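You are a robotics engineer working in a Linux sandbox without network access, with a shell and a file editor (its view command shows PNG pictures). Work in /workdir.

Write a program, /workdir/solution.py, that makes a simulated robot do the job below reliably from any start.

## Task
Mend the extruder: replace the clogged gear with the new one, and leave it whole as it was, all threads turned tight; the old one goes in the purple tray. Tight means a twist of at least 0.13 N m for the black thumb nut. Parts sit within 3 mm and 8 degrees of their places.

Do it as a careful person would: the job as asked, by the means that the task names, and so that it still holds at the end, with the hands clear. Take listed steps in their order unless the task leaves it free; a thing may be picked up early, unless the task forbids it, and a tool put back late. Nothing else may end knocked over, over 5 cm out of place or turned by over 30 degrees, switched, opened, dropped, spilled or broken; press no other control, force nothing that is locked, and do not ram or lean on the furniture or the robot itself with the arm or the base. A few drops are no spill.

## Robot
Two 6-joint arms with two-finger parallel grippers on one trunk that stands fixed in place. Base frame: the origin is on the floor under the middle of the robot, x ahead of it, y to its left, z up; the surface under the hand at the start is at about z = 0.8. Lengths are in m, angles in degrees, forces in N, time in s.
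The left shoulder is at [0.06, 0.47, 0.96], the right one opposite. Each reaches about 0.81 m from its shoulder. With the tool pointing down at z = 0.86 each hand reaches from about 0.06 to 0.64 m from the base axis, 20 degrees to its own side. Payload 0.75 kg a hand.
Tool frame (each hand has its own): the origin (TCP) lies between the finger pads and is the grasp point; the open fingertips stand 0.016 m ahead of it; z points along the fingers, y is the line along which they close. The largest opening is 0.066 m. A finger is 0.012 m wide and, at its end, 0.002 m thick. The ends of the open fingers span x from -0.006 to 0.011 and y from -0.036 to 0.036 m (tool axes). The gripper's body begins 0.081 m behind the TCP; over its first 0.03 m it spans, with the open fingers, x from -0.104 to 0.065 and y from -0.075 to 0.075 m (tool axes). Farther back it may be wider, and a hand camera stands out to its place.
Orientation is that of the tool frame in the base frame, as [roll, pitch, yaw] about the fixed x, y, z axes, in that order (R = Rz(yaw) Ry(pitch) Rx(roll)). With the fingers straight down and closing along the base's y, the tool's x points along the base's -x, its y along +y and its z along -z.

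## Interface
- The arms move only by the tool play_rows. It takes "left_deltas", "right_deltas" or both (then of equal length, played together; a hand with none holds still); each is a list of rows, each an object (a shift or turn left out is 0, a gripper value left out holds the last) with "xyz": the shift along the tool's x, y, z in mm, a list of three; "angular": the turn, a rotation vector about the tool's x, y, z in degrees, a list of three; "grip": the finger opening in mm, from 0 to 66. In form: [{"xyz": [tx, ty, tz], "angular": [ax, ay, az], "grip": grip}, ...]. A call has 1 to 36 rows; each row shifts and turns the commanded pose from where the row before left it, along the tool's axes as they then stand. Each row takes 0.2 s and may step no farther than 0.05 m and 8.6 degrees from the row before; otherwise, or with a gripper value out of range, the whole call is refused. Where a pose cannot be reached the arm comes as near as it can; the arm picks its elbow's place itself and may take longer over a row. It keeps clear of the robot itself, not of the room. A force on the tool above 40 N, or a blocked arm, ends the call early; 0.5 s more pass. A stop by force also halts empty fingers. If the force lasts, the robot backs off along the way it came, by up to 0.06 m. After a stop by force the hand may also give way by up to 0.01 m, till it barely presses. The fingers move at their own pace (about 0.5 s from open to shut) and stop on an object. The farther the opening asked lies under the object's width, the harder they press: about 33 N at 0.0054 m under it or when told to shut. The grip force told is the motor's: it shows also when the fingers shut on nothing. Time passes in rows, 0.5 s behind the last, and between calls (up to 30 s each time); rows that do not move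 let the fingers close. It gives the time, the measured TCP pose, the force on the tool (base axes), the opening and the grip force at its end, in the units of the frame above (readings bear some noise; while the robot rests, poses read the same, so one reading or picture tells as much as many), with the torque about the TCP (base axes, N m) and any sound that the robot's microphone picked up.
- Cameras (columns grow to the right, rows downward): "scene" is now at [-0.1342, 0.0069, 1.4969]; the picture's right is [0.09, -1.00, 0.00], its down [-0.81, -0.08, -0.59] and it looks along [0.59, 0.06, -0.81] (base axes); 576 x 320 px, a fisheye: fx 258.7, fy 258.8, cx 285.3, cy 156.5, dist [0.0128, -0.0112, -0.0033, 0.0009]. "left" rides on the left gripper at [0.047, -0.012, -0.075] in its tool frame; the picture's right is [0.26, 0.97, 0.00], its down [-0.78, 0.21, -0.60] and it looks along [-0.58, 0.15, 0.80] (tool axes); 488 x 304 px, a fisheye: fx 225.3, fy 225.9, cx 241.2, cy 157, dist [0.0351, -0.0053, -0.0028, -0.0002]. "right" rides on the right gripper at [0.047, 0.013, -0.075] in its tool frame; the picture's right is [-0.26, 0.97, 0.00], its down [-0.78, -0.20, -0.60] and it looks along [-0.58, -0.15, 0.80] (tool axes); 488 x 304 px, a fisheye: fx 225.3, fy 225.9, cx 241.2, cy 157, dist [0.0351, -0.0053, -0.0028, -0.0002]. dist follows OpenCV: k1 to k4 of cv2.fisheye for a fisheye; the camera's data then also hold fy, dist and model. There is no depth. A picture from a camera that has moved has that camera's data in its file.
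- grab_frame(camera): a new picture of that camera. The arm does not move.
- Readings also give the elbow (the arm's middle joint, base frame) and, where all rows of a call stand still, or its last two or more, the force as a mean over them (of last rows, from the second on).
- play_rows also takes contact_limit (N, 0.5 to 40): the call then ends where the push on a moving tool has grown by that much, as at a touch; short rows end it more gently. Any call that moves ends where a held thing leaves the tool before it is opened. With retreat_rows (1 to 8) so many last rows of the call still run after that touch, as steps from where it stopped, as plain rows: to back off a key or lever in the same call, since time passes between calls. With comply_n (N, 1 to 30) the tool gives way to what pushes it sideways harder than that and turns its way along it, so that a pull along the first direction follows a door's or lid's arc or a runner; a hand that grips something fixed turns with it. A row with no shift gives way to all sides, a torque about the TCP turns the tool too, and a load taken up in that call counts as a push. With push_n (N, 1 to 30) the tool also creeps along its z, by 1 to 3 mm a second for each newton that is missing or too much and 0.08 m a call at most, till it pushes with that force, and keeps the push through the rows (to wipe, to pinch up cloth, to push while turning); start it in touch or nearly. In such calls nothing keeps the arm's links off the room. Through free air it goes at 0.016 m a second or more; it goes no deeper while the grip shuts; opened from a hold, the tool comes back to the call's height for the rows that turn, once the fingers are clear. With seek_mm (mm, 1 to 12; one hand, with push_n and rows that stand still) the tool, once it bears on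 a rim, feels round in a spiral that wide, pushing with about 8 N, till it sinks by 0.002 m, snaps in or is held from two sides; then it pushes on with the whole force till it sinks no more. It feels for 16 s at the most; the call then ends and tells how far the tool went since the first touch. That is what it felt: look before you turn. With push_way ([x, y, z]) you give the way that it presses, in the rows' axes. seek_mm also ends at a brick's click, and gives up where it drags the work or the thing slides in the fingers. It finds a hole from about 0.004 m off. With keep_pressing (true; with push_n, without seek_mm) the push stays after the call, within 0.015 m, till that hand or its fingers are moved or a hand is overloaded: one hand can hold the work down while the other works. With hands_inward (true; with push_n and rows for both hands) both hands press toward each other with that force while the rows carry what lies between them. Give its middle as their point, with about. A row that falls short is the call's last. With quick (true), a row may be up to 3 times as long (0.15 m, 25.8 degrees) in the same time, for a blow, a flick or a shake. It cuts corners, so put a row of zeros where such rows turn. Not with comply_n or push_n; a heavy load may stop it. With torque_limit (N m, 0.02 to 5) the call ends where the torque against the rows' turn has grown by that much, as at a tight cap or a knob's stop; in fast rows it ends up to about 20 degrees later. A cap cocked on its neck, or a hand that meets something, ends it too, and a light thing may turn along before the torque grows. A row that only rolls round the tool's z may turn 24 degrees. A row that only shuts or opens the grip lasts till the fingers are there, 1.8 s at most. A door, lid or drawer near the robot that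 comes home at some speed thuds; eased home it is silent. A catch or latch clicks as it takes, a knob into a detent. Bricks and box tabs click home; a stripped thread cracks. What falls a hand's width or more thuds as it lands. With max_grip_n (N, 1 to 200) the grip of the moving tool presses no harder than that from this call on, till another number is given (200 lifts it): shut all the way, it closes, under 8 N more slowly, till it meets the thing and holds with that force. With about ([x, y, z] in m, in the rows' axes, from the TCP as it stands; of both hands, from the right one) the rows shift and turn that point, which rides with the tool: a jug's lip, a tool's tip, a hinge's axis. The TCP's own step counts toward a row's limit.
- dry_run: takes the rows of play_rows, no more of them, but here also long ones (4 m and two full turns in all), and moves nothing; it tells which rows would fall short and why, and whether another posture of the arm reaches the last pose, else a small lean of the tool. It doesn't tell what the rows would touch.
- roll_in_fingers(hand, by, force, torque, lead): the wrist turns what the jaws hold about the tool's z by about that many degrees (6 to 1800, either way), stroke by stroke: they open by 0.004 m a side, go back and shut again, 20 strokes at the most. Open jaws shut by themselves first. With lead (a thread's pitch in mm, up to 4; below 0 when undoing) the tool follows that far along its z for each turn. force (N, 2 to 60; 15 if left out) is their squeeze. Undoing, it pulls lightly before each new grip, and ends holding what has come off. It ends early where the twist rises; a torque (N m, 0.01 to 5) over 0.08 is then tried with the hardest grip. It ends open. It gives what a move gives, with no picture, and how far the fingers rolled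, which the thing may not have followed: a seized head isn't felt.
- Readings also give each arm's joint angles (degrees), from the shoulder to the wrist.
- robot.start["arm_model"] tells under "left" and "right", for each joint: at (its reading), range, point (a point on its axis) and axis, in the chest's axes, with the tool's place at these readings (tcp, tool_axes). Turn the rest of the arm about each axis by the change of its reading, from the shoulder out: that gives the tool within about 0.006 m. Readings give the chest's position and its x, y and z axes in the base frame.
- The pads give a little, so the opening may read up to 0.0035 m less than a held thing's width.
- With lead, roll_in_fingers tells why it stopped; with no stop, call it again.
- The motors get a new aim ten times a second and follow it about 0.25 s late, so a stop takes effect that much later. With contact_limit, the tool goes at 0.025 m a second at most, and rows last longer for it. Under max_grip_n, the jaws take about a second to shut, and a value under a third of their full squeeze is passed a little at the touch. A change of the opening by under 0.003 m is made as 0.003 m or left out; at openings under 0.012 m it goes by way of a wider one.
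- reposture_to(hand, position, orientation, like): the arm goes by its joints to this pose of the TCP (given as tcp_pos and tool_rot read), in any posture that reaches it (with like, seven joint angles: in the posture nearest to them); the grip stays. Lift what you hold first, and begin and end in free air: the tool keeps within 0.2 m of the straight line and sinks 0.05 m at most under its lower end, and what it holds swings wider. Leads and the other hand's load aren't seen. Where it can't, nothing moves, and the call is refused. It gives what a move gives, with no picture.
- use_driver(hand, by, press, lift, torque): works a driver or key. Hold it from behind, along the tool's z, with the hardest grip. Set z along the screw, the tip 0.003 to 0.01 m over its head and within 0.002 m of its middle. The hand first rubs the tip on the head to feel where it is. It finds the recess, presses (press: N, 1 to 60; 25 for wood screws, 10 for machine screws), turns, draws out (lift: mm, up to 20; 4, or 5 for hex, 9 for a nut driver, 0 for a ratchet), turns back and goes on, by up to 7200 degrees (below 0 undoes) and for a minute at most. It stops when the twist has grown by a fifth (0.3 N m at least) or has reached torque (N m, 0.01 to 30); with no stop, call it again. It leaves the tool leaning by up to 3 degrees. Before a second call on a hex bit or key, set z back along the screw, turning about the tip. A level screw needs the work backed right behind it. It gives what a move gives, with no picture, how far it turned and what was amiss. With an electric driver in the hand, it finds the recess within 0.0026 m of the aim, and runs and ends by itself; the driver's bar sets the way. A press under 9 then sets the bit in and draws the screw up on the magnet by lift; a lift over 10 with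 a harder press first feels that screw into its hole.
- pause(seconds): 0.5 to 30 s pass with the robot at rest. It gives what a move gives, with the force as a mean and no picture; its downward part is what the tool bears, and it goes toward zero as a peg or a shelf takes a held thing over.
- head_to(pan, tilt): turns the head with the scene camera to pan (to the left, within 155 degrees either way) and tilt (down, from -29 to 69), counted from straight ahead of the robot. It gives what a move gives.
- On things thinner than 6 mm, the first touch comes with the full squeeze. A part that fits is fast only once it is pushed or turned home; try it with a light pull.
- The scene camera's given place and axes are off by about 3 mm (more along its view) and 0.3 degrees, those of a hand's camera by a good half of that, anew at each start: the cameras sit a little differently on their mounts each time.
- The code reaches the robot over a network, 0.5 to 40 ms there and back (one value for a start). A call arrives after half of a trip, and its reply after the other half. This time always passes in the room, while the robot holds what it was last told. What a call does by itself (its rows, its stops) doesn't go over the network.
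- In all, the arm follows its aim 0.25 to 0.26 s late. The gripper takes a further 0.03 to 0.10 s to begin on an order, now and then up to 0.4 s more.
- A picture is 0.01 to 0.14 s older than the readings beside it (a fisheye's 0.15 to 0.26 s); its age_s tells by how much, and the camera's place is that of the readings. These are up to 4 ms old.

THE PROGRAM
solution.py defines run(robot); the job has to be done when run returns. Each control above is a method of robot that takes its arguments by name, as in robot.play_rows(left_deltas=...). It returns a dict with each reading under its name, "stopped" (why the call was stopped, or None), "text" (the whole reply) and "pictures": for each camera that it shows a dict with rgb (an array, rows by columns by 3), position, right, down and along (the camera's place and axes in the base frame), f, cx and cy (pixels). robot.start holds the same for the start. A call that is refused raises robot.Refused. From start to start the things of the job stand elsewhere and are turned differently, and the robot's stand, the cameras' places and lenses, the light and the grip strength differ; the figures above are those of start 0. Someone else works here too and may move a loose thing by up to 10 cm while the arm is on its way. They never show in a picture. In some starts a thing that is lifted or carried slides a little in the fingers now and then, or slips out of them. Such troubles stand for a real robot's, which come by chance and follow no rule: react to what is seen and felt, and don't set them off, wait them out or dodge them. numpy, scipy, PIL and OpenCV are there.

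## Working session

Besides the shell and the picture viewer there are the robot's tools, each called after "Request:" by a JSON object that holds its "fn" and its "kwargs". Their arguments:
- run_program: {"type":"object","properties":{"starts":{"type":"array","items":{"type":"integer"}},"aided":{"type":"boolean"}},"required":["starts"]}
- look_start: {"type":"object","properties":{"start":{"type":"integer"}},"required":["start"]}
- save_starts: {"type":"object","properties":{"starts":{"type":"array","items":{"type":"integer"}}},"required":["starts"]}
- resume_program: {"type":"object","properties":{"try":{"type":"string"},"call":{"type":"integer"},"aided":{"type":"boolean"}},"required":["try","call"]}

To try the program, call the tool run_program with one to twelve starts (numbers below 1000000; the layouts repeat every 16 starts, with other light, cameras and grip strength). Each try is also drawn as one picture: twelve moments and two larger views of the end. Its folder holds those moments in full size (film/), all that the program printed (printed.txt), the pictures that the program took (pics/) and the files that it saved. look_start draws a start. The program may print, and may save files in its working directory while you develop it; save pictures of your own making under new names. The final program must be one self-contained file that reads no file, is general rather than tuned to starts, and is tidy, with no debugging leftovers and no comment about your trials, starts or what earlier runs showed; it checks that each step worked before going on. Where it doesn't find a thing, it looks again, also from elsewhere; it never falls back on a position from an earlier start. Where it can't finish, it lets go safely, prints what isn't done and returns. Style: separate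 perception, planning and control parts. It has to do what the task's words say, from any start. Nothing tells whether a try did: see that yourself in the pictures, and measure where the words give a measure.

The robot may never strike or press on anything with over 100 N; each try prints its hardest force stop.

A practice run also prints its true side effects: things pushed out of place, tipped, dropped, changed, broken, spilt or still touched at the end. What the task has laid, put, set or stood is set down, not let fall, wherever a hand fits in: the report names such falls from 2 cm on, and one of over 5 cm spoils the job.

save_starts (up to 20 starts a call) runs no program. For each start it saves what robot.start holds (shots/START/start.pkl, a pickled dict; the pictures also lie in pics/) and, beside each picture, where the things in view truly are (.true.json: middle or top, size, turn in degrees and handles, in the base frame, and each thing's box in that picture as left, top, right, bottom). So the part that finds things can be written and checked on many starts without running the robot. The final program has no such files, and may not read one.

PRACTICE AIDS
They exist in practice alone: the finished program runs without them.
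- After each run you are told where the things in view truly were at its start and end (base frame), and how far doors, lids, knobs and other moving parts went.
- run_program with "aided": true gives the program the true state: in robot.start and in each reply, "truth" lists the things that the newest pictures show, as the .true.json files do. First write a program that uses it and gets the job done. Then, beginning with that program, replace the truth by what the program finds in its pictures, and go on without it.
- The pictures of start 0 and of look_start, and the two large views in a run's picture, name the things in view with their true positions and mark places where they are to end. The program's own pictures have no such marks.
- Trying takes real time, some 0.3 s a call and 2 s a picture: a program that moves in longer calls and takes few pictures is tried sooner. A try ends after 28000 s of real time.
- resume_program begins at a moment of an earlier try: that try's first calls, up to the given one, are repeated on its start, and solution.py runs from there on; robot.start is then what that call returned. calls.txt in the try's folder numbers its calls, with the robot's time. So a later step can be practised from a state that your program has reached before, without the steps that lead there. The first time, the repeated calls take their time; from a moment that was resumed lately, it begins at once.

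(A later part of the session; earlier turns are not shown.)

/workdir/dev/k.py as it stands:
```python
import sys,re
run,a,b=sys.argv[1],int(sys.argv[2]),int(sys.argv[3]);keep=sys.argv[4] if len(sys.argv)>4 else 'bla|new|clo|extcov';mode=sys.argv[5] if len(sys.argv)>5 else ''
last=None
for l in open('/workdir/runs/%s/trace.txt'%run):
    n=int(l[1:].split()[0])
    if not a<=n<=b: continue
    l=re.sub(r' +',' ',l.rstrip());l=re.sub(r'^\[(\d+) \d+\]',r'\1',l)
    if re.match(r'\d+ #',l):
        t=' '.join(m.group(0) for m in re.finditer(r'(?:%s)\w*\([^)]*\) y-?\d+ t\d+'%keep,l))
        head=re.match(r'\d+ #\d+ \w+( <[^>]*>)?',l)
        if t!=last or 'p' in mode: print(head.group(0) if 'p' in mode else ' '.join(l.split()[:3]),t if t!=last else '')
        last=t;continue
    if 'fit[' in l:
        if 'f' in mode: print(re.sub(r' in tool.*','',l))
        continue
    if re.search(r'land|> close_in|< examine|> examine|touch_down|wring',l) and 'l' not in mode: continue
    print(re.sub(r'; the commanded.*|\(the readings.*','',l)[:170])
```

Request:
{"fn": "run_program", "kwargs": {"starts": [80,81,83,84,85,86,87,95,91,82], "aided": true}}

```text
start 80: the program ran to its end; ended at 941 s after 734 calls; force stops 0; side effects: none; picture: runs/042_start80/film.png
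truly, at the start (base frame, m): extruder motor middle [0.426, 0.13, 0.839], turned -174.0 degrees; new gear middle [0.485, 0.076, 0.81], turned 22.0 degrees; extruder cover middle [0.427, 0.122, 0.869], turned -174.0 degrees; black thumb nut middle [0.441, 0.139, 0.88], turned -174.0 degrees; black thumb nut middle [0.413, 0.105, 0.88], turned -174.0 degrees; worn tray top [0.463, -0.047, 0.804], turned -92.0 degrees; purple tray middle [0.463, -0.047, 0.811], turned -92.0 degrees; sanding block middle [0.64, 0.0, 0.815], turned -75.0 degrees; grey printed cover middle [0.625, 0.16, 0.815], turned -90.0 degrees
truly, at the end (base frame, m): extruder motor middle [0.427, 0.129, 0.839], turned -172.0 degrees; extruder cover middle [0.428, 0.12, 0.869], turned -173.0 degrees; black thumb nut middle [0.441, 0.138, 0.88], turned 107.0 degrees; black thumb nut middle [0.415, 0.103, 0.88], turned 67.0 degrees; worn tray top [0.463, -0.047, 0.804], turned -92.0 degrees
truly, parts that move: brass insert of the blue mount slides from 0 (shut) to 10 (open) mm: 0 at the start, 0 to 0 on the way, 0 at the end; scrap mill drawer slides from 0 (shut) to 85 (open) mm: 0 at the start, 0 to 0 on the way, 0 at the end; scrap mill crank turns from 0 (shut) to 360 (open) degrees: 0 at the start, 0 to 0 on the way, 0 at the end; brass insert of the orange mount slides from 0 (shut) to 10 (open) mm: 0 at the start, 0 to 0 on the way, 0 at the end; kitchen scale tare button slides from 0 (shut) to 2 (open) mm: -0 at the start, -0 to -0 on the way, -0 at the end; vacuum box vent key slides from 0 (shut) to 2 (open) mm: -0 at the start, -0 to -0 on the way, -0 at the end; press heater switch turns from 0 (shut) to 50 (open) degrees: -0 at the start, -0 to -0 on the way, -0 at the end
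Trouble: the new gear is not where it was
[277] step 6
The first nut took 0.24 N m.
The second nut took 0.24 N m.
t=941 pics 140

start 81: the program ran to its end; ended at 925 s after 713 calls; force stops 0; side effects: none; picture: runs/042_start81/film.png
truly, at the start (base frame, m): extruder motor middle [0.365, 0.079, 0.839], turned -131.0 degrees; new gear middle [0.417, -0.056, 0.81], turned -73.0 degrees; extruder cover middle [0.372, 0.073, 0.869], turned -131.0 degrees; black thumb nut middle [0.37, 0.095, 0.88], turned -131.0 degrees; black thumb nut middle [0.373, 0.051, 0.88], turned -131.0 degrees; worn tray top [0.311, -0.054, 0.804], turned 77.0 degrees; purple tray middle [0.311, -0.054, 0.811], turned 77.0 degrees; sanding block middle [0.54, -0.05, 0.815], turned -75.0 degrees; kitchen scale tare button middle [0.564, -0.285, 0.819], slid to -0.0 (shut 0.0, open 0.002); grey printed cover middle [0.525, 0.11, 0.815], turned -90.0 degrees; kitchen scale middle [0.65, -0.23, 0.809], turned -90.0 degrees; hex key middle [0.62, 0.09, 0.802], turned -85.0 degrees; purple misprint middle [0.56, 0.25, 0.818], turned -90.0 degrees; green misprint middle [0.58, 0.195, 0.817], turned -90.0 degrees
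truly, at the end (base frame, m): extruder motor middle [0.362, 0.076, 0.839], turned -130.0 degrees; new gear middle [0.368, 0.07, 0.854], turned -81.0 degrees; extruder cover middle [0.368, 0.071, 0.869], turned -131.0 degrees; black thumb nut middle [0.366, 0.093, 0.88], turned 153.0 degrees; black thumb nut middle [0.37, 0.049, 0.88], turned 99.0 degrees; clogged gear middle [0.311, -0.031, 0.814], turned -110.0 degrees; worn tray top [0.311, -0.055, 0.804], turned 77.0 degrees; kitchen scale tare button middle [0.564, -0.285, 0.819], slid to -0.0 (shut 0.0, open 0.002); blue pla filament spool middle [0.605, -0.49, 0.831], turned -70.0 degrees; purple misprint middle [0.56, 0.25, 0.818], turned -90.0 degrees; scrap mill crank middle [0.68, 0.413, 0.935], turned to 0.0 degrees (shut 0.0, open 360.0); purple tray middle [0.311, -0.055, 0.811], turned 77.0 degrees; green misprint middle [0.58, 0.195, 0.817], turned -90.0 degrees; scrap mill drawer middle [0.669, 0.44, 0.841], slid to 0.0 (shut 0.0, open 0.085)
truly, parts that move: kitchen scale tare button slides from 0 (shut) to 2 (open) mm: -0 at the start, -0 to -0 on the way, -0 at the end; scrap mill crank turns from 0 (shut) to 360 (open) degrees: 0 at the start, 0 to 0 on the way, 0 at the end; scrap mill drawer slides from 0 (shut) to 85 (open) mm: 0 at the start, 0 to 0 on the way, 0 at the end; brass insert of the blue mount slides from 0 (shut) to 10 (open) mm: 0 at the start, 0 to 0 on the way, 0 at the end; brass insert of the orange mount slides from 0 (shut) to 10 (open) mm: 0 at the start, 0 to 0 on the way, 0 at the end
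The first nut took 0.24 N m.
The second nut took 0.26 N m.
t=924 pics 133

start 83: the program ran to its end; ended at 881 s after 677 calls; force stops 0; side effects: none; picture: runs/042_start83/film.png
truly, at the start (base frame, m): extruder motor middle [0.296, 0.091, 0.839], turned -114.0 degrees; new gear middle [0.351, -0.025, 0.81], turned 134.0 degrees; extruder cover middle [0.304, 0.087, 0.869], turned -114.0 degrees; black thumb nut middle [0.296, 0.107, 0.88], turned -114.0 degrees; black thumb nut middle [0.312, 0.067, 0.88], turned -114.0 degrees; worn tray top [0.37, -0.15, 0.804], turned -87.0 degrees; purple tray middle [0.37, -0.15, 0.811], turned -87.0 degrees; grey printed cover middle [0.525, 0.16, 0.815], turned -90.0 degrees; purple misprint middle [0.56, 0.3, 0.818], turned -90.0 degrees; green misprint middle [0.58, 0.245, 0.817], turned -90.0 degrees; sanding block middle [0.54, 0.0, 0.815], turned -75.0 degrees; hex key middle [0.62, 0.14, 0.802], turned -85.0 degrees; scrap mill crank middle [0.68, 0.463, 0.935], turned to 0.0 degrees (shut 0.0, open 360.0)
truly, at the end (base frame, m): extruder motor middle [0.294, 0.091, 0.839], turned -114.0 degrees; new gear middle [0.302, 0.087, 0.854], turned 122.0 degrees; extruder cover middle [0.303, 0.087, 0.869], turned -114.0 degrees; black thumb nut middle [0.294, 0.108, 0.88], turned 155.0 degrees; black thumb nut middle [0.31, 0.067, 0.88], turned 116.0 degrees; clogged gear middle [0.371, -0.14, 0.814], turned -108.0 degrees; worn tray top [0.37, -0.151, 0.804], turned -87.0 degrees; purple misprint middle [0.56, 0.3, 0.818], turned -90.0 degrees; purple tray middle [0.37, -0.151, 0.811], turned -87.0 degrees; blue pla filament spool middle [0.605, -0.44, 0.831], turned -70.0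 degrees; scrap mill crank middle [0.68, 0.463, 0.935], turned to 0.0 degrees (shut 0.0, open 360.0); green misprint middle [0.58, 0.245, 0.817], turned -90.0 degrees; grey printed cover middle [0.525, 0.16, 0.815], turned -90.0 degrees; scrap mill drawer middle [0.669, 0.49, 0.841], slid to 0.0 (shut 0.0, open 0.085)
truly, parts that move: scrap mill crank turns from 0 (shut) to 360 (open) degrees: 0 at the start, 0 to 0 on the way, 0 at the end; scrap mill drawer slides from 0 (shut) to 85 (open) mm: 0 at the start, 0 to 0 on the way, 0 at the end; kitchen scale tare button slides from 0 (shut) to 2 (open) mm: -0 at the start, -0 to -0 on the way, -0 at the end; brass insert of the orange mount slides from 0 (shut) to 10 (open) mm: 0 at the start, 0 to 0 on the way, 0 at the end; brass insert of the blue mount slides from 0 (shut) to 10 (open) mm: 0 at the start, 0 to 0 on the way, 0 at the end
The first nut took 0.26 N m.
The second nut took 0.27 N m.
t=881 pics 128

start 84: the program ran to its end; ended at 955 s after 740 calls; force stops 0; side effects: none; picture: runs/042_start84/film.png
truly, at the start (base frame, m): extruder motor middle [0.399, 0.047, 0.839], turned -133.0 degrees; new gear middle [0.372, 0.121, 0.81], turned 173.0 degrees; extruder cover middle [0.406, 0.041, 0.869], turned -133.0 degrees; black thumb nut middle [0.405, 0.063, 0.88], turned -133.0 degrees; worn tray top [0.346, -0.115, 0.804], turned -91.0 degrees; purple tray middle [0.346, -0.115, 0.811], turned -91.0 degrees; sanding block middle [0.54, -0.1, 0.815], turned -75.0 degrees; grey printed cover middle [0.525, 0.06, 0.815], turned -90.0 degrees; purple misprint middle [0.56, 0.2, 0.818], turned -90.0 degrees; green misprint middle [0.58, 0.145, 0.817], turned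 -90.0 degrees; hex key middle [0.62, 0.04, 0.802], turned -85.0 degrees; kitchen scale middle [0.65, -0.28, 0.809], turned -90.0 degrees; scrap mill crank middle [0.68, 0.363, 0.935], turned to 0.0 degrees (shut 0.0, open 360.0); orange printed mount middle [0.69, 0.03, 0.81], turned -90.0 degrees; steel parts dish middle [0.72, -0.08, 0.821], turned -90.0 degrees
truly, at the end (base frame, m): extruder motor middle [0.401, 0.051, 0.839], turned -133.0 degrees; extruder cover middle [0.407, 0.045, 0.869], turned -134.0 degrees; black thumb nut middle [0.406, 0.067, 0.88], turned 150.0 degrees; clogged gear middle [0.35, -0.103, 0.814], turned -106.0 degrees; worn tray top [0.346, -0.115, 0.804], turned -91.0 degrees; kitchen scale tare button middle [0.564, -0.335, 0.819], slid to -0.0 (shut 0.0, open 0.002); purple tray middle [0.346, -0.115, 0.811], turned -91.0 degrees; scrap mill crank middle [0.68, 0.363, 0.935], turned to 0.0 degrees (shut 0.0, open 360.0); blue pla filament spool middle [0.605, -0.54, 0.831], turned -70.0 degrees; purple misprint middle [0.56, 0.2, 0.818], turned -90.0 degrees; scrap mill drawer middle [0.669, 0.39, 0.841], slid to 0.0 (shut 0.0, open 0.085); kitchen scale middle [0.65, -0.28, 0.809], turned -90.0 degrees
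truly, parts that move: scrap mill crank turns from 0 (shut) to 360 (open) degrees: 0 at the start, 0 to 0 on the way, 0 at the end; scrap mill drawer slides from 0 (shut) to 85 (open) mm: 0 at the start, 0 to 0 on the way, 0 at the end; kitchen scale tare button slides from 0 (shut) to 2 (open) mm: -0 at the start, -0 to -0 on the way, -0 at the end; brass insert of the blue mount slides from 0 (shut) to 10 (open) mm: 0 at the start, 0 to 0 on the way, 0 at the end; brass insert of the orange mount slides from 0 (shut) to 10 (open) mm: 0 at the start, 0 to 0 on the way, 0 at the end; press heater switch turns from 0 (shut) to 50 (open) degrees: -0 at the start, -0 to -0 on the way, -0 at the end
The first nut took 0.24 N m.
The second nut took 0.24 N m.
t=955 pics 143

start 85: the program ran to its end; ended at 1333 s after 989 calls; force stops 0; side effects: none; picture: runs/042_start85/film.png
truly, at the start (base frame, m): extruder motor middle [0.428, -0.025, 0.839], turned -88.0 degrees; new gear middle [0.281, 0.102, 0.81], turned -8.0 degrees; extruder cover middle [0.437, -0.025, 0.869], turned -88.0 degrees; black thumb nut middle [0.421, -0.01, 0.88], turned -88.0 degrees; black thumb nut middle [0.453, -0.04, 0.88], turned -88.0 degrees; worn tray top [0.37, -0.15, 0.804], turned -87.0 degrees; purple tray middle [0.37, -0.15, 0.811], turned -87.0 degrees; kitchen scale tare button middle [0.564, -0.235, 0.819], slid to -0.0 (shut 0.0, open 0.002); grey printed cover middle [0.525, 0.16, 0.815], turned -90.0 degrees; sanding block middle [0.54, 0.0, 0.815], turned -75.0 degrees; kitchen scale middle [0.65, -0.18, 0.809], turned -90.0 degrees; hex key middle [0.62, 0.14, 0.802], turned -85.0 degrees; green misprint middle [0.58, 0.245, 0.817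], turned -90.0 degrees; purple misprint middle [0.56, 0.3, 0.818], turned -90.0 degrees; blue pla filament spool middle [0.605, -0.44, 0.831], turned -70.0 degrees; orange printed mount middle [0.69, 0.13, 0.81], turned -90.0 degrees
truly, at the end (base frame, m): extruder motor middle [0.428, -0.032, 0.839], turned -86.0 degrees; extruder cover middle [0.437, -0.032, 0.869], turned -86.0 degrees; black thumb nut middle [0.42, -0.017, 0.88], turned 15.0 degrees; black thumb nut middle [0.453, -0.046, 0.88], turned 147.0 degrees; clogged gear middle [0.375, -0.142, 0.814], turned -108.0 degrees; worn tray top [0.37, -0.15, 0.804], turned -87.0 degrees; purple tray middle [0.37, -0.15, 0.811], turned -87.0 degrees; blue pla filament spool middle [0.605, -0.44, 0.831], turned -70.0 degrees; purple misprint middle [0.56, 0.3, 0.818], turned -90.0 degrees; kitchen scale tare button middle [0.564, -0.235, 0.819], slid to -0.0 (shut 0.0, open 0.002); scrap mill crank middle [0.68, 0.463, 0.935], turned to 0.0 degrees (shut 0.0, open 360.0); green misprint middle [0.58, 0.245, 0.817], turned -90.0 degrees; grey printed cover middle [0.525, 0.16, 0.815], turned -90.0 degrees
truly, parts that move: kitchen scale tare button slides from 0 (shut) to 2 (open) mm: -0 at the start, -0 to -0 on the way, -0 at the end; scrap mill crank turns from 0 (shut) to 360 (open) degrees: 0 at the start, 0 to 0 on the way, 0 at the end; scrap mill drawer slides from 0 (shut) to 85 (open) mm: 0 at the start, 0 to 0 on the way, 0 at the end; brass insert of the orange mount slides from 0 (shut) to 10 (open) mm: 0 at the start, 0 to 0 on the way, 0 at the end; brass insert of the blue mount slides from 0 (shut) to 10 (open) mm: 0 at the start, 0 to 0 on the way, 0 at the end
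Trouble: the tray is not where it was
[277] step 5
Trouble: the extruder is not where it was
[384] step 8
Trouble: the first nut is not where it was
[395] step 8
The first nut took 0.24 N m.
The second nut took 0.27 N m.
t=1333 pics 182

start 86: the program ran to its end; ended at 925 s after 710 calls; force stops 0; side effects: none; picture: runs/042_start86/film.png
truly, at the start (base frame, m): extruder motor middle [0.343, 0.238, 0.839], turned -79.0 degrees; new gear middle [0.446, 0.247, 0.81], turned -143.0 degrees; extruder cover middle [0.352, 0.24, 0.869], turned -79.0 degrees; black thumb nut middle [0.333, 0.252, 0.88], turned -79.0 degrees; black thumb nut middle [0.37, 0.228, 0.88], turned -79.0 degrees; worn tray top [0.392, 0.113, 0.804], turned 120.0 degrees; blue pla filament spool middle [0.605, -0.39, 0.831], turned -70.0 degrees; orange petg filament spool middle [0.605, -0.615, 0.831], turned -120.0 degrees; scrap mill crank middle [0.68, 0.513, 0.935], turned to 0.0 degrees (shut 0.0, open 360.0); purple misprint middle [0.56, 0.35, 0.818], turned -90.0 degrees; green misprint middle [0.58, 0.295, 0.817], turned -90.0 degrees; scrap mill drawer middle [0.669, 0.54, 0.841], slid to 0.0 (shut 0.0, open 0.085); grey printed cover middle [0.525, 0.21, 0.815], turned -90.0 degrees
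truly, at the end (base frame, m): extruder motor middle [0.342, 0.244, 0.839], turned -79.0 degrees; extruder cover middle [0.35, 0.246, 0.869], turned -78.0 degrees; black thumb nut middle [0.332, 0.258, 0.88], turned 172.0 degrees; black thumb nut middle [0.369, 0.233, 0.88], turned 165.0 degrees; clogged gear middle [0.396, 0.115, 0.814], turned -91.0 degrees; worn tray top [0.394, 0.112, 0.804], turned 120.0 degrees; purple misprint middle [0.56, 0.35, 0.818], turned -90.0 degrees; grey printed cover middle [0.525, 0.21, 0.815], turned -90.0 degrees; blue pla filament spool middle [0.605, -0.39, 0.831], turned -70.0 degrees; green misprint middle [0.58, 0.295, 0.817], turned -90.0 degrees; purple tray middle [0.394, 0.112, 0.811], turned 120.0 degrees; scrap mill crank middle [0.68, 0.513, 0.935], turned to 0.0 degrees (shut 0.0, open 360.0); orange petg filament spool middle [0.605, -0.615, 0.831], turned -120.0 degrees
truly, parts that move: scrap mill crank turns from 0 (shut) to 360 (open) degrees: 0 at the start, 0 to 0 on the way, 0 at the end; scrap mill drawer slides from 0 (shut) to 85 (open) mm: 0 at the start, 0 to 0 on the way, 0 at the end; brass insert of the orange mount slides from 0 (shut) to 10 (open) mm: 0 at the start, 0 to 0 on the way, 0 at the end; brass insert of the blue mount slides from 0 (shut) to 10 (open) mm: 0 at the start, 0 to 0 on the way, 0 at the end
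The first nut took 0.24 N m.
The second nut took 0.33 N m.
t=925 pics 132

start 87: the program ran to its end; ended at 924 s after 700 calls; force stops 0; side effects: none; picture: runs/042_start87/film.png
truly, at the start (base frame, m): extruder motor middle [0.354, 0.109, 0.839], turned -31.0 degrees; new gear middle [0.233, -0.148, 0.81], turned -144.0 degrees; extruder cover middle [0.358, 0.116, 0.869], turned -31.0 degrees; black thumb nut middle [0.337, 0.111, 0.88], turned -31.0 degrees; black thumb nut middle [0.38, 0.122, 0.88], turned -31.0 degrees; worn tray top [0.343, -0.149, 0.804], turned 158.0 degrees; purple tray middle [0.343, -0.149, 0.811], turned 158.0 degrees; purple misprint middle [0.56, 0.2, 0.818], turned -90.0 degrees; grey printed cover middle [0.525, 0.06, 0.815], turned -90.0 degrees; green misprint middle [0.58, 0.145, 0.817], turned -90.0 degrees; sanding block middle [0.54, -0.1, 0.815], turned -75.0 degrees; scrap mill crank middle [0.68, 0.363, 0.935], turned to 0.0 degrees (shut 0.0, open 360.0); hex key middle [0.62, 0.04, 0.802], turned -85.0 degrees; scrap mill drawer middle [0.669, 0.39, 0.841], slid to 0.0 (shut 0.0, open 0.085); blue printed mount middle [0.71, 0.12, 0.81], turned -90.0 degrees; orange printed mount middle [0.69, 0.03, 0.81], turned -90.0 degrees
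truly, at the end (base frame, m): extruder motor middle [0.351, 0.107, 0.839], turned -30.0 degrees; new gear middle [0.355, 0.115, 0.854], turned -131.0 degrees; extruder cover middle [0.356, 0.115, 0.869], turned -29.0 degrees; black thumb nut middle [0.334, 0.109, 0.88], turned -34.0 degrees; black thumb nut middle [0.376, 0.12, 0.88], turned -143.0 degrees; clogged gear middle [0.336, -0.142, 0.814], turned -111.0 degrees; worn tray top [0.343, -0.149, 0.804], turned 158.0 degrees; kitchen scale tare button middle [0.564, -0.335, 0.819], slid to -0.0 (shut 0.0, open 0.002); purple tray middle [0.343, -0.149, 0.811], turned 158.0 degrees; scrap mill crank middle [0.68, 0.363, 0.935], turned to 0.0 degrees (shut 0.0, open 360.0); blue pla filament spool middle [0.605, -0.54, 0.831], turned -70.0 degrees; purple misprint middle [0.56, 0.2, 0.818], turned -90.0 degrees; scrap mill drawer middle [0.669, 0.39, 0.841], slid to 0.0 (shut 0.0, open 0.085)
truly, parts that move: scrap mill crank turns from 0 (shut) to 360 (open) degrees: 0 at the start, 0 to 0 on the way, 0 at the end; scrap mill drawer slides from 0 (shut) to 85 (open) mm: 0 at the start, 0 to 0 on the way, 0 at the end; kitchen scale tare button slides from 0 (shut) to 2 (open) mm: -0 at the start, -0 to -0 on the way, -0 at the end; brass insert of the orange mount slides from 0 (shut) to 10 (open) mm: 0 at the start, 0 to 0 on the way, 0 at the end; brass insert of the blue mount slides from 0 (shut) to 10 (open) mm: 0 at the start, 0 to 0 on the way, 0 at the end
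The first nut took 0.24 N m.
The second nut took 0.24 N m.
t=924 pics 131

start 95: the program ran to its end; ended at 917 s after 705 calls; force stops 0; side effects: none; picture: runs/042_start95/film.png
truly, at the start (base frame, m): extruder motor middle [0.425, 0.069, 0.839], turned -103.0 degrees; new gear middle [0.473, 0.287, 0.81], turned 96.0 degrees; extruder cover middle [0.433, 0.067, 0.869], turned -103.0 degrees; black thumb nut middle [0.422, 0.085, 0.88], turned -103.0 degrees; worn tray top [0.42, -0.05, 0.804], turned -87.0 degrees; purple tray middle [0.42, -0.05, 0.811], turned -87.0 degrees; grey printed cover middle [0.575, 0.26, 0.815], turned -90.0 degrees; sanding block middle [0.59, 0.1, 0.815], turned -75.0 degrees; kitchen scale tare button middle [0.614, -0.135, 0.819], slid to -0.0 (shut 0.0, open 0.002); green misprint middle [0.63, 0.345, 0.817], turned -90.0 degrees; hex key middle [0.67, 0.24, 0.802], turned -85.0 degrees; purple misprint middle [0.61, 0.4, 0.818], turned -90.0 degrees; kitchen scale middle [0.7, -0.08, 0.809], turned -90.0 degrees
truly, at the end (base frame, m): extruder motor middle [0.428, 0.067, 0.839], turned -102.0 degrees; extruder cover middle [0.437, 0.065, 0.869], turned -103.0 degrees; black thumb nut middle [0.424, 0.084, 0.88], turned 156.0 degrees; black thumb nut middle [0.448, 0.047, 0.88], turned 123.0 degrees; worn tray top [0.421, -0.051, 0.804], turned -87.0 degrees; grey printed cover middle [0.575, 0.26, 0.815], turned -90.0 degrees; purple misprint middle [0.61, 0.4, 0.818], turned -90.0 degrees; green misprint middle [0.63, 0.345, 0.817], turned -90.0 degrees; blue pla filament spool middle [0.655, -0.34, 0.831], turned -70.0 degrees
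truly, parts that move: kitchen scale tare button slides from 0 (shut) to 2 (open) mm: -0 at the start, -0 to -0 on the way, -0 at the end; brass insert of the orange mount slides from 0 (shut) to 10 (open) mm: 0 at the start, 0 to 0 on the way, 0 at the end; brass insert of the blue mount slides from 0 (shut) to 10 (open) mm: 0 at the start, 0 to 0 on the way, 0 at the end; scrap mill crank turns from 0 (shut) to 360 (open) degrees: 0 at the start, 0 to 0 on the way, 0 at the end; scrap mill drawer slides from 0 (shut) to 85 (open) mm: 0 at the start, 0 to 0 on the way, 0 at the end
The first nut took 0.24 N m.
The second nut took 0.30 N m.
t=917 pics 133

start 91: the program ran to its end; ended at 908 s after 685 calls; force stops 0; side effects: none; picture: runs/042_start91/film.png
truly, at the start (base frame, m): extruder motor middle [0.363, 0.266, 0.839], turned -19.0 degrees; new gear middle [0.24, 0.204, 0.81], turned -13.0 degrees; extruder cover middle [0.366, 0.274, 0.869], turned -19.0 degrees; black thumb nut middle [0.346, 0.265, 0.88], turned -19.0 degrees; black thumb nut middle [0.385, 0.284, 0.88], turned -19.0 degrees; clogged gear middle [0.366, 0.274, 0.854], turned -19.0 degrees; worn tray top [0.37, -0.1, 0.804], turned -87.0 degrees; purple tray middle [0.37, -0.1, 0.811], turned -87.0 degrees; sanding block middle [0.54, 0.05, 0.815], turned -75.0 degrees; purple misprint middle [0.56, 0.35, 0.818], turned -90.0 degrees; scrap mill crank middle [0.68, 0.513, 0.935], turned to 0.0 degrees (shut 0.0, open 360.0); grey printed cover middle [0.525, 0.21, 0.815], turned -90.0 degrees; green misprint middle [0.58, 0.295, 0.817], turned -90.0 degrees; kitchen scale tare button middle [0.564, -0.185, 0.819], slid to -0.0 (shut 0.0, open 0.002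); scrap mill drawer middle [0.669, 0.54, 0.841], slid to 0.0 (shut 0.0, open 0.085); kitchen scale middle [0.65, -0.13, 0.809], turned -90.0 degrees
truly, at the end (base frame, m): extruder motor middle [0.366, 0.268, 0.839], turned -18.0 degrees; new gear middle [0.368, 0.277, 0.854], turned 12.0 degrees; extruder cover middle [0.368, 0.277, 0.869], turned -18.0 degrees; black thumb nut middle [0.349, 0.267, 0.88], turned -87.0 degrees; black thumb nut middle [0.388, 0.287, 0.88], turned -117.0 degrees; clogged gear middle [0.37, -0.08, 0.814], turned -109.0 degrees; worn tray top [0.371, -0.101, 0.804], turned -87.0 degrees; purple misprint middle [0.56, 0.35, 0.818], turned -90.0 degrees; blue pla filament spool middle [0.605, -0.39, 0.831], turned -70.0 degrees; grey printed cover middle [0.525, 0.21, 0.815], turned -90.0 degrees; green misprint middle [0.58, 0.295, 0.817], turned -90.0 degrees; purple tray middle [0.371, -0.101, 0.811], turned -87.0 degrees; scrap mill crank middle [0.68, 0.513, 0.935], turned to 0.0 degrees (shut 0.0, open 360.0); orange petg filament spool middle [0.605, -0.615, 0.831], turned -120.0 degrees
truly, parts that move: scrap mill crank turns from 0 (shut) to 360 (open) degrees: 0 at the start, 0 to 0 on the way, 0 at the end; kitchen scale tare button slides from 0 (shut) to 2 (open) mm: -0 at the start, -0 to -0 on the way, -0 at the end; scrap mill drawer slides from 0 (shut) to 85 (open) mm: 0 at the start, 0 to 0 on the way, 0 at the end; brass insert of the orange mount slides from 0 (shut) to 10 (open) mm: 0 at the start, 0 to 0 on the way, 0 at the end; brass insert of the blue mount slides from 0 (shut) to 10 (open) mm: 0 at the start, 0 to 0 on the way, 0 at the end; press heater switch turns from 0 (shut) to 50 (open) degrees: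 -0 at the start, -0 to -0 on the way, -0 at the end
The first nut took 0.25 N m.
The second nut took 0.25 N m.
t=908 pics 131

start 82: the program ran to its end; ended at 893 s after 693 calls; force stops 0; side effects: none; picture: runs/042_start82/film.png
truly, at the start (base frame, m): extruder motor middle [0.399, 0.083, 0.839], turned -40.0 degrees; new gear middle [0.463, 0.088, 0.81], turned 174.0 degrees; extruder cover middle [0.405, 0.089, 0.869], turned -40.0 degrees; black thumb nut middle [0.383, 0.087, 0.88], turned -40.0 degrees; black thumb nut middle [0.427, 0.091, 0.88], turned -40.0 degrees; worn tray top [0.439, -0.046, 0.804], turned -50.0 degrees; purple tray middle [0.439, -0.046, 0.811], turned -50.0 degrees; sanding block middle [0.64, 0.0, 0.815], turned -75.0 degrees; grey printed cover middle [0.625, 0.16, 0.815], turned -90.0 degrees
truly, at the end (base frame, m): extruder motor middle [0.4, 0.084, 0.839], turned -35.0 degrees; new gear middle [0.406, 0.091, 0.854], turned 172.0 degrees; extruder cover middle [0.405, 0.091, 0.869], turned -36.0 degrees; black thumb nut middle [0.384, 0.087, 0.88], turned -116.0 degrees; black thumb nut middle [0.427, 0.095, 0.88], turned 155.0 degrees; worn tray top [0.439, -0.046, 0.804], turned -50.0 degrees
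truly, parts that move: brass insert of the blue mount slides from 0 (shut) to 10 (open) mm: 0 at the start, 0 to 0 on the way, 0 at the end; kitchen scale tare button slides from 0 (shut) to 2 (open) mm: -0 at the start, -0 to -0 on the way, -0 at the end; brass insert of the orange mount slides from 0 (shut) to 10 (open) mm: 0 at the start, 0 to 0 on the way, 0 at the end; scrap mill crank turns from 0 (shut) to 360 (open) degrees: 0 at the start, 0 to 0 on the way, 0 at the end; scrap mill drawer slides from 0 (shut) to 85 (open) mm: 0 at the start, 0 to 0 on the way, 0 at the end
The first nut took 0.29 N m.
The second nut took 0.27 N m.
t=893 pics 130
```

```bash
cd /workdir && grep -l "short\|out of reach" runs/042_*/trace.txt; python3 dev/k.py 042_start85 274 290 'pur' f | cut -c1-150 | head -14; python3 dev/k.py 042_start85 374 470 'bla|extmot' | grep -v "^[0-9]* #[0-9]* [a-z_]* $" | cut -c1-150 | head -40; grep "=== done" runs/042_start85/trace.txt | cut -c1-12 | tr '\n' ' '; grep -h "fit\[5\]" runs/042_*/trace.txt runs/036_*/trace.txt | awk '{print $4}' | tr '\n' ' '
```

```text
274 #48 draw_off 
274 fit[3] 0.57 n50 <384.0 77.7 874.2 y-84.3 t-0.4,0.2> moved [-0. -0.2 0.4]
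274 fit[12] 0.84 n224 <384.2 76.5 799.2 y-84.9 t-0.5,1.4> moved [ 1.1 -3.2 -0.8]
274 < draw_off = True
274 > put_in_tray
277 fit[3] 0.96 n41 <393.1 -113.4 846.8 y-109.2 t-13.7,22.7> moved [ 0.1 -0. 0.3]
277 fit[5] 0.33 n142 <380.5 -135.8 797.5 y93.2 t0.1,0.0> moved [-19.4 -6.6 -2.5]
277 !!! RECOVER the tray is not where it was
277 > find tray
279 fit[3] 0.89 n47 <355.5 -49.5 945.8 y-106.2 t-7.3,12.7> moved [ 0.2 -0. 0.3]
279 places_for tray [ 399.9 -129.2] = (<375.1 -152.8 800.0 y93.0 t0.0,0.0> <375.1 -156.4 800.0 y96.0 t0.0,0.0> <369.1 -144.4 800.0 y12.0 t0.0,0.0>)
279 fit[5] 0.72 n93 <384.4 -159.2 800.1 y92.9 t-0.0,0.0> moved [-15.5 -30. 0.1]
279 > put_in_tray
281 fit[3] 0.94 n48 <380.0 -144.5 843.3 y-113.6 t-14.8,27.9> moved [ 0.1 -0.1 0.3]
375 #79 place extmot(367,79,39) y-85 t0 blanut(334,191,6) y60 t0 blanut(393,63,89) y53 t0
375 < offer = ( )
380 #80 finds_extruder extmot(367,79,39) y-85 t0 blanut(334,191,6) y60 t0 blanut(395,64,85) y-2 t1
382 > screw_down first nut
384 #81 come_to_nut extmot(367,79,39) y-85 t0 blanut(334,191,6) y60 t0 blanut(405,59,76) y118 t107
384 !!! RECOVER the extruder is not where it was
386 > find extruder
389 #82 find extmot(367,79,39) y-85 t0 blanut(334,191,6) y60 t0
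389 places_for extruder [385.1 74. ] = (<383.9 75.2 800.0 y-84.0 t0.0,0.0> <377.9 71.6 800.0 y102.0 t0.0,0.0>)
389 > screw_down first nut
392 #83 come_to_nut extmot(367,79,39) y-85 t0 blanut(334,191,6) y60 t0 blanut(413,80,6) y29 t180
395 shuts_on 18.82 = False 0.0
395 !!! RECOVER the first nut is not where it was
398 > find first nut
408 attitude 0.87 <423.4 75.0 796.8 y120.0 t-0.4,-1.1> mid [423.3 74.9 803.3] from [422.2 74.1 804. ]
408 examine ( ) first nut [402.2 59.1] = True rest 0 askew 0 level None <423.4 75.0 796.8 y120.0 t-0.4,-1.1>
408 crowded True gap -3.3 opening 40
408 > drag cover [-70. -30.]
412 #87 close_in extmot(367,79,39) y-85 t0 blanut(334,191,6) y60 t0
418 < close_in =
419 shuts_on 41.20 = True 41.3
422 #90 finds_extruder extmot(300,49,39) y-85 t0 blanut(334,191,6) y60 t0 blanut(413,80,6) y29 t180
424 > drag cover
424 > find first nut
429 #91 examine extmot(300,49,39) y-86 t0 blanut(413,80,6) y29 t180
433 #92 examine extmot(300,49,39) y-86 t0 blanut(334,191,6) y60 t0 blanut(413,80,6) y29 t180
437 #93 examine extmot(300,49,39) y-86 t0 blanut(413,80,6) y29 t180
437 attitude 1.00 <422.7 75.0 797.4 y-59.5 t-0.0,0.6> mid [422.7 75. 803.9] from [423.4 75. 804. ]
437 examine ( ) first nut [423.4 75. ] = True rest 0 askew 0 level None <422.7 75.0 797.4 y120.5 t-0.0,0.6>
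437 > pick_up first nut 150.00
440 #94 close_in extmot(300,49,39) y-86 t0 blanut(334,191,6) y60 t0 blanut(413,80,6) y29 t180
451 < close_in =
451 tell_ends first nut 2
452 shuts_on 17.82 = True 18.4
453 > stand_up first nut
453 > put_at [419.1 380.5] None
453 > set_down <419.4 380.2 819.3 y-44.1 t0.2,-0.1> 4
462 #99 put_at extmot(300,49,39) y-86 t0 blanut(334,191,6) y60 t0 blanut(412,377,7) y62 t179
469 < close_in =
470 shuts_on 18.86 = True 18.5
[30 52]  === [48 78]  === [144 201]  = [240 326]  = [260 351]  = [289 391]  = [314 422]  = [352 463]  = [628 831]  = [734 969]  = [961 1295]   [986 1326]   0.59 0.66 0.53 0.66 0.56 0.80 0.61 0.63 0.59 0.54 0.33 0.72 0.59 0.77 0.72 0.68 0.74 0.66 0.66 0.74 0.77 0.90 0.62 0.70 0.64 0.90 0.41 0.52 0.62 0.95 0.52 0.61 0.61 0.60 0.80 0.55 
```

```bash
cd /workdir; ls; wc -l src/*; cat dev/mk.sh
```

```text
__pycache__
dev
pics
runs
shots
solution.py
src
src_ctx3
src_ctx4
src_ctx6
src_ctx7
src_ctx9
start0
  122 src/a_geometry.py
   96 src/b_solids.py
   60 src/c_models.py
  191 src/d_fit.py
  132 src/e_find.py
  311 src/f_bench.py
  246 src/g_plan.py
  260 src/h_arm.py
  477 src/i_hand.py
  182 src/j_job.py
 2077 total
#!/bin/sh
# mk.sh ["python line"]: library + harness; mk.sh final: library alone
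cd /workdir
if [ "$1" = final ]; then cat src/[a-j]_*.py > solution.py; else cat src/[a-j]_*.py dev/h.py > solution.py; echo "$1" >> solution.py; fi
python3 -m py_compile solution.py
```

```bash
cd /workdir; cat src/j_job.py
```

```text
# ---------------------------------------------------------------- control: the job

ATTEMPTS = 10


class Job:
    """The steps of the repair. Each goes on from the state that it finds, so it can be tried again."""

    def __init__(self, robot):
        self.robot, self.bench = robot, Bench()
        self.worker, self.helper = (Hand(Arm(robot, side), self.bench) for side in ('left', 'right'))
        self.home = None

    def steps(self):
        bench = self.bench
        return [('find the things', self.survey),
                ('bring the extruder within reach', self.bring_near),
                *[('take the %s off' % part.name, self.remove, part) for part in (*bench.nuts, bench.cover)],
                ('put the old gear in the tray', self.discard),
                *[('fit the %s' % part.name, self.refit, part) for part in (bench.new_gear, bench.cover)],
                *[('screw the %s on' % nut.name, self.screw_on, nut) for nut in bench.nuts],
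                ('tighten the nuts', self.tighten),
                ('put the extruder back', self.put_back)]

    def survey(self):
        bench = self.bench
        self.helper.park()
        self.worker.park()
        for pan in (3, 25, -20):
            self.robot.head_to(pan=pan, tilt=52)
            self.robot.pause(seconds=.5)
            if bench.survey(Picture(self.robot.grab_frame(camera='scene')['pictures']['scene'])):
                break
        else:
            raise Trouble('the extruder or the tray is not in view')
        for each in (self.worker, self.helper):
            each.arm.calibrate_camera()
        told = bench.extruder.pose
        self.worker.find(bench.extruder)
        self.worker.calibrate(told, 4)
        self.home = bench.extruder.pose
        if bench.new_gear.pose is None:
            self.worker.find(bench.new_gear)

    def bring_near(self, *shunned):
        """Slides the extruder into easy reach, and away from any parts that are named."""
        bench, worker = self.bench, self.worker
        if shunned or distance(worker.shoulder, bench.extruder.pose) > EASY_REACH + 5:
            worker.drag(handle(worker.shoulder, bench), working_place(worker.shoulder, bench, shunned))
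        bench.extruder.station = bench.extruder.pose[:2, 3]

    def take(self, part, wish=0.):
        """Gets a part into the worker's hand, from wherever it is."""
        worker = self.worker
        if worker.part is part:
            return
        if part.level is None and is_crowded(worker.shoulder, self.bench, part):
            self.bring_near(part)
            worker.find(part)
        if part.level is None:
            worker.pick_up(part, wish)
        elif part in self.bench.nuts:
            worker.unscrew(part)
        else:
            worker.take_off(part)

    def remove(self, part):
        if not self.bench.is_aside(part):
            self.take(part)
            self.worker.put_aside(self.bench.extruder.pose[:2, 3])

    def discard(self):
        self.take(self.bench.old_gear)
        self.worker.put_in_tray()

    def take_upright(self, part, wish):
        """Takes a part; if it is not upright, or so far off that the hand must lean, it is first stood down anew."""
        worker = self.worker
        for _ in range(6):
            self.take(part, wish)
            if part.is_askew() or worker.lean() > 8:
                worker.put_aside(worker.arm.pose[:2, 3])
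            elif not part.is_upright():
                worker.stand_up(part)
            else:
                return
        raise Trouble('the %s does not stand upright' % part.name)

    def refit(self, part):
        if part.level != part.seat:
            side = side_on_pin(self.worker.shoulder, self.bench, part)
            self.take_upright(part, roll_for(self.worker.shoulder, self.bench.extruder.pose @ hand(side)))
            self.worker.put_on(part)

    def screw_on(self, nut):
        if nut.level is None:
            self.take_upright(nut, STROKE / 2)
            self.worker.start_nut(nut)
        self.worker.screw_down(nut)

    def tighten(self):
        bench, worker, helper = self.bench, self.worker, self.helper
        nut = handle(worker.shoulder, bench)
        way, yaw = holding_place(worker.shoulder, helper.shoulder, bench, nut)
        worker.drag(nut, way)
        worker.drag(nut, angle=clockwise(yaw - yaw_of(bench.extruder.pose)))
        worker.park()
        helper.calibrate(bench.extruder.pose, 2)
        helper.hold_lever()
        for nut in bench.nuts:
            worker.tighten(nut)
        worker.rise()
        helper.leave_lever()
        helper.park()

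    def put_back(self):
        bench, worker = self.bench, self.worker
        nut = handle(worker.shoulder, bench)
        for _ in range(3):
            worker.drag(nut, angle=wrap(yaw_of(self.home) - yaw_of(bench.extruder.pose)))
            worker.drag(nut, apply(self.home, (*nut.pin, 0))[:2] - bench.place_of(nut)[:2, 3])
            if abs(wrap(yaw_of(self.home) - yaw_of(bench.extruder.pose))) < 15:
                return
        raise Trouble('the extruder does not stay as it was turned')

    def recover(self, trouble):
        """Gets the hands into a safe state and finds out where things are."""
        worker = self.worker
        part = worker.part
        if part and worker.arm.has_lost_load():
            part.pose = part.rested(worker.arm.pose @ worker.grasp)
            worker.part, trouble = None, Missing(part)
        if not worker.part:
            worker.arm.load = 0.
            worker.let_go(max(worker.arm.opening, 35))
        worker.rise()
        if self.helper.way_in:
            self.helper.leave_lever()
            self.helper.park()
        if isinstance(trouble, Blocked) and self.bench.ground:
            self.bench.ground.shunned.append(trouble.spot)
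        if isinstance(trouble, Missing):
            worker.find(trouble.thing)

    def attempt(self, step, *arguments):
        trouble = None
        for _ in range(ATTEMPTS):
            try:
                if trouble:
                    self.recover(trouble)
                return step(*arguments)
            except (Trouble, self.robot.Refused) as new:
                print('Trouble: %s' % new)
                trouble = new
        raise Trouble(trouble)

    def withdraw(self):
        """Sets down what is still carried and takes both hands away."""
        for each in (self.worker, self.helper):
            try:
                if each.part and not each.arm.has_lost_load():
                    each.put_aside(each.arm.pose[:2, 3])
                if each.way_in:
                    each.leave_lever()
                each.arm.open(max(each.arm.opening, 35))
                each.park()
            except (Trouble, self.robot.Refused) as trouble:
                print('Trouble: %s' % trouble)

    def run(self):
        steps = self.steps()
        try:
            while steps:
                self.attempt(*steps[0][1:])
                steps.pop(0)
        except Trouble:
            print('Not done: %s.' % ', '.join(step[0] for step in steps))
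        self.withdraw()


def run(robot):
    Job(robot).run()
```

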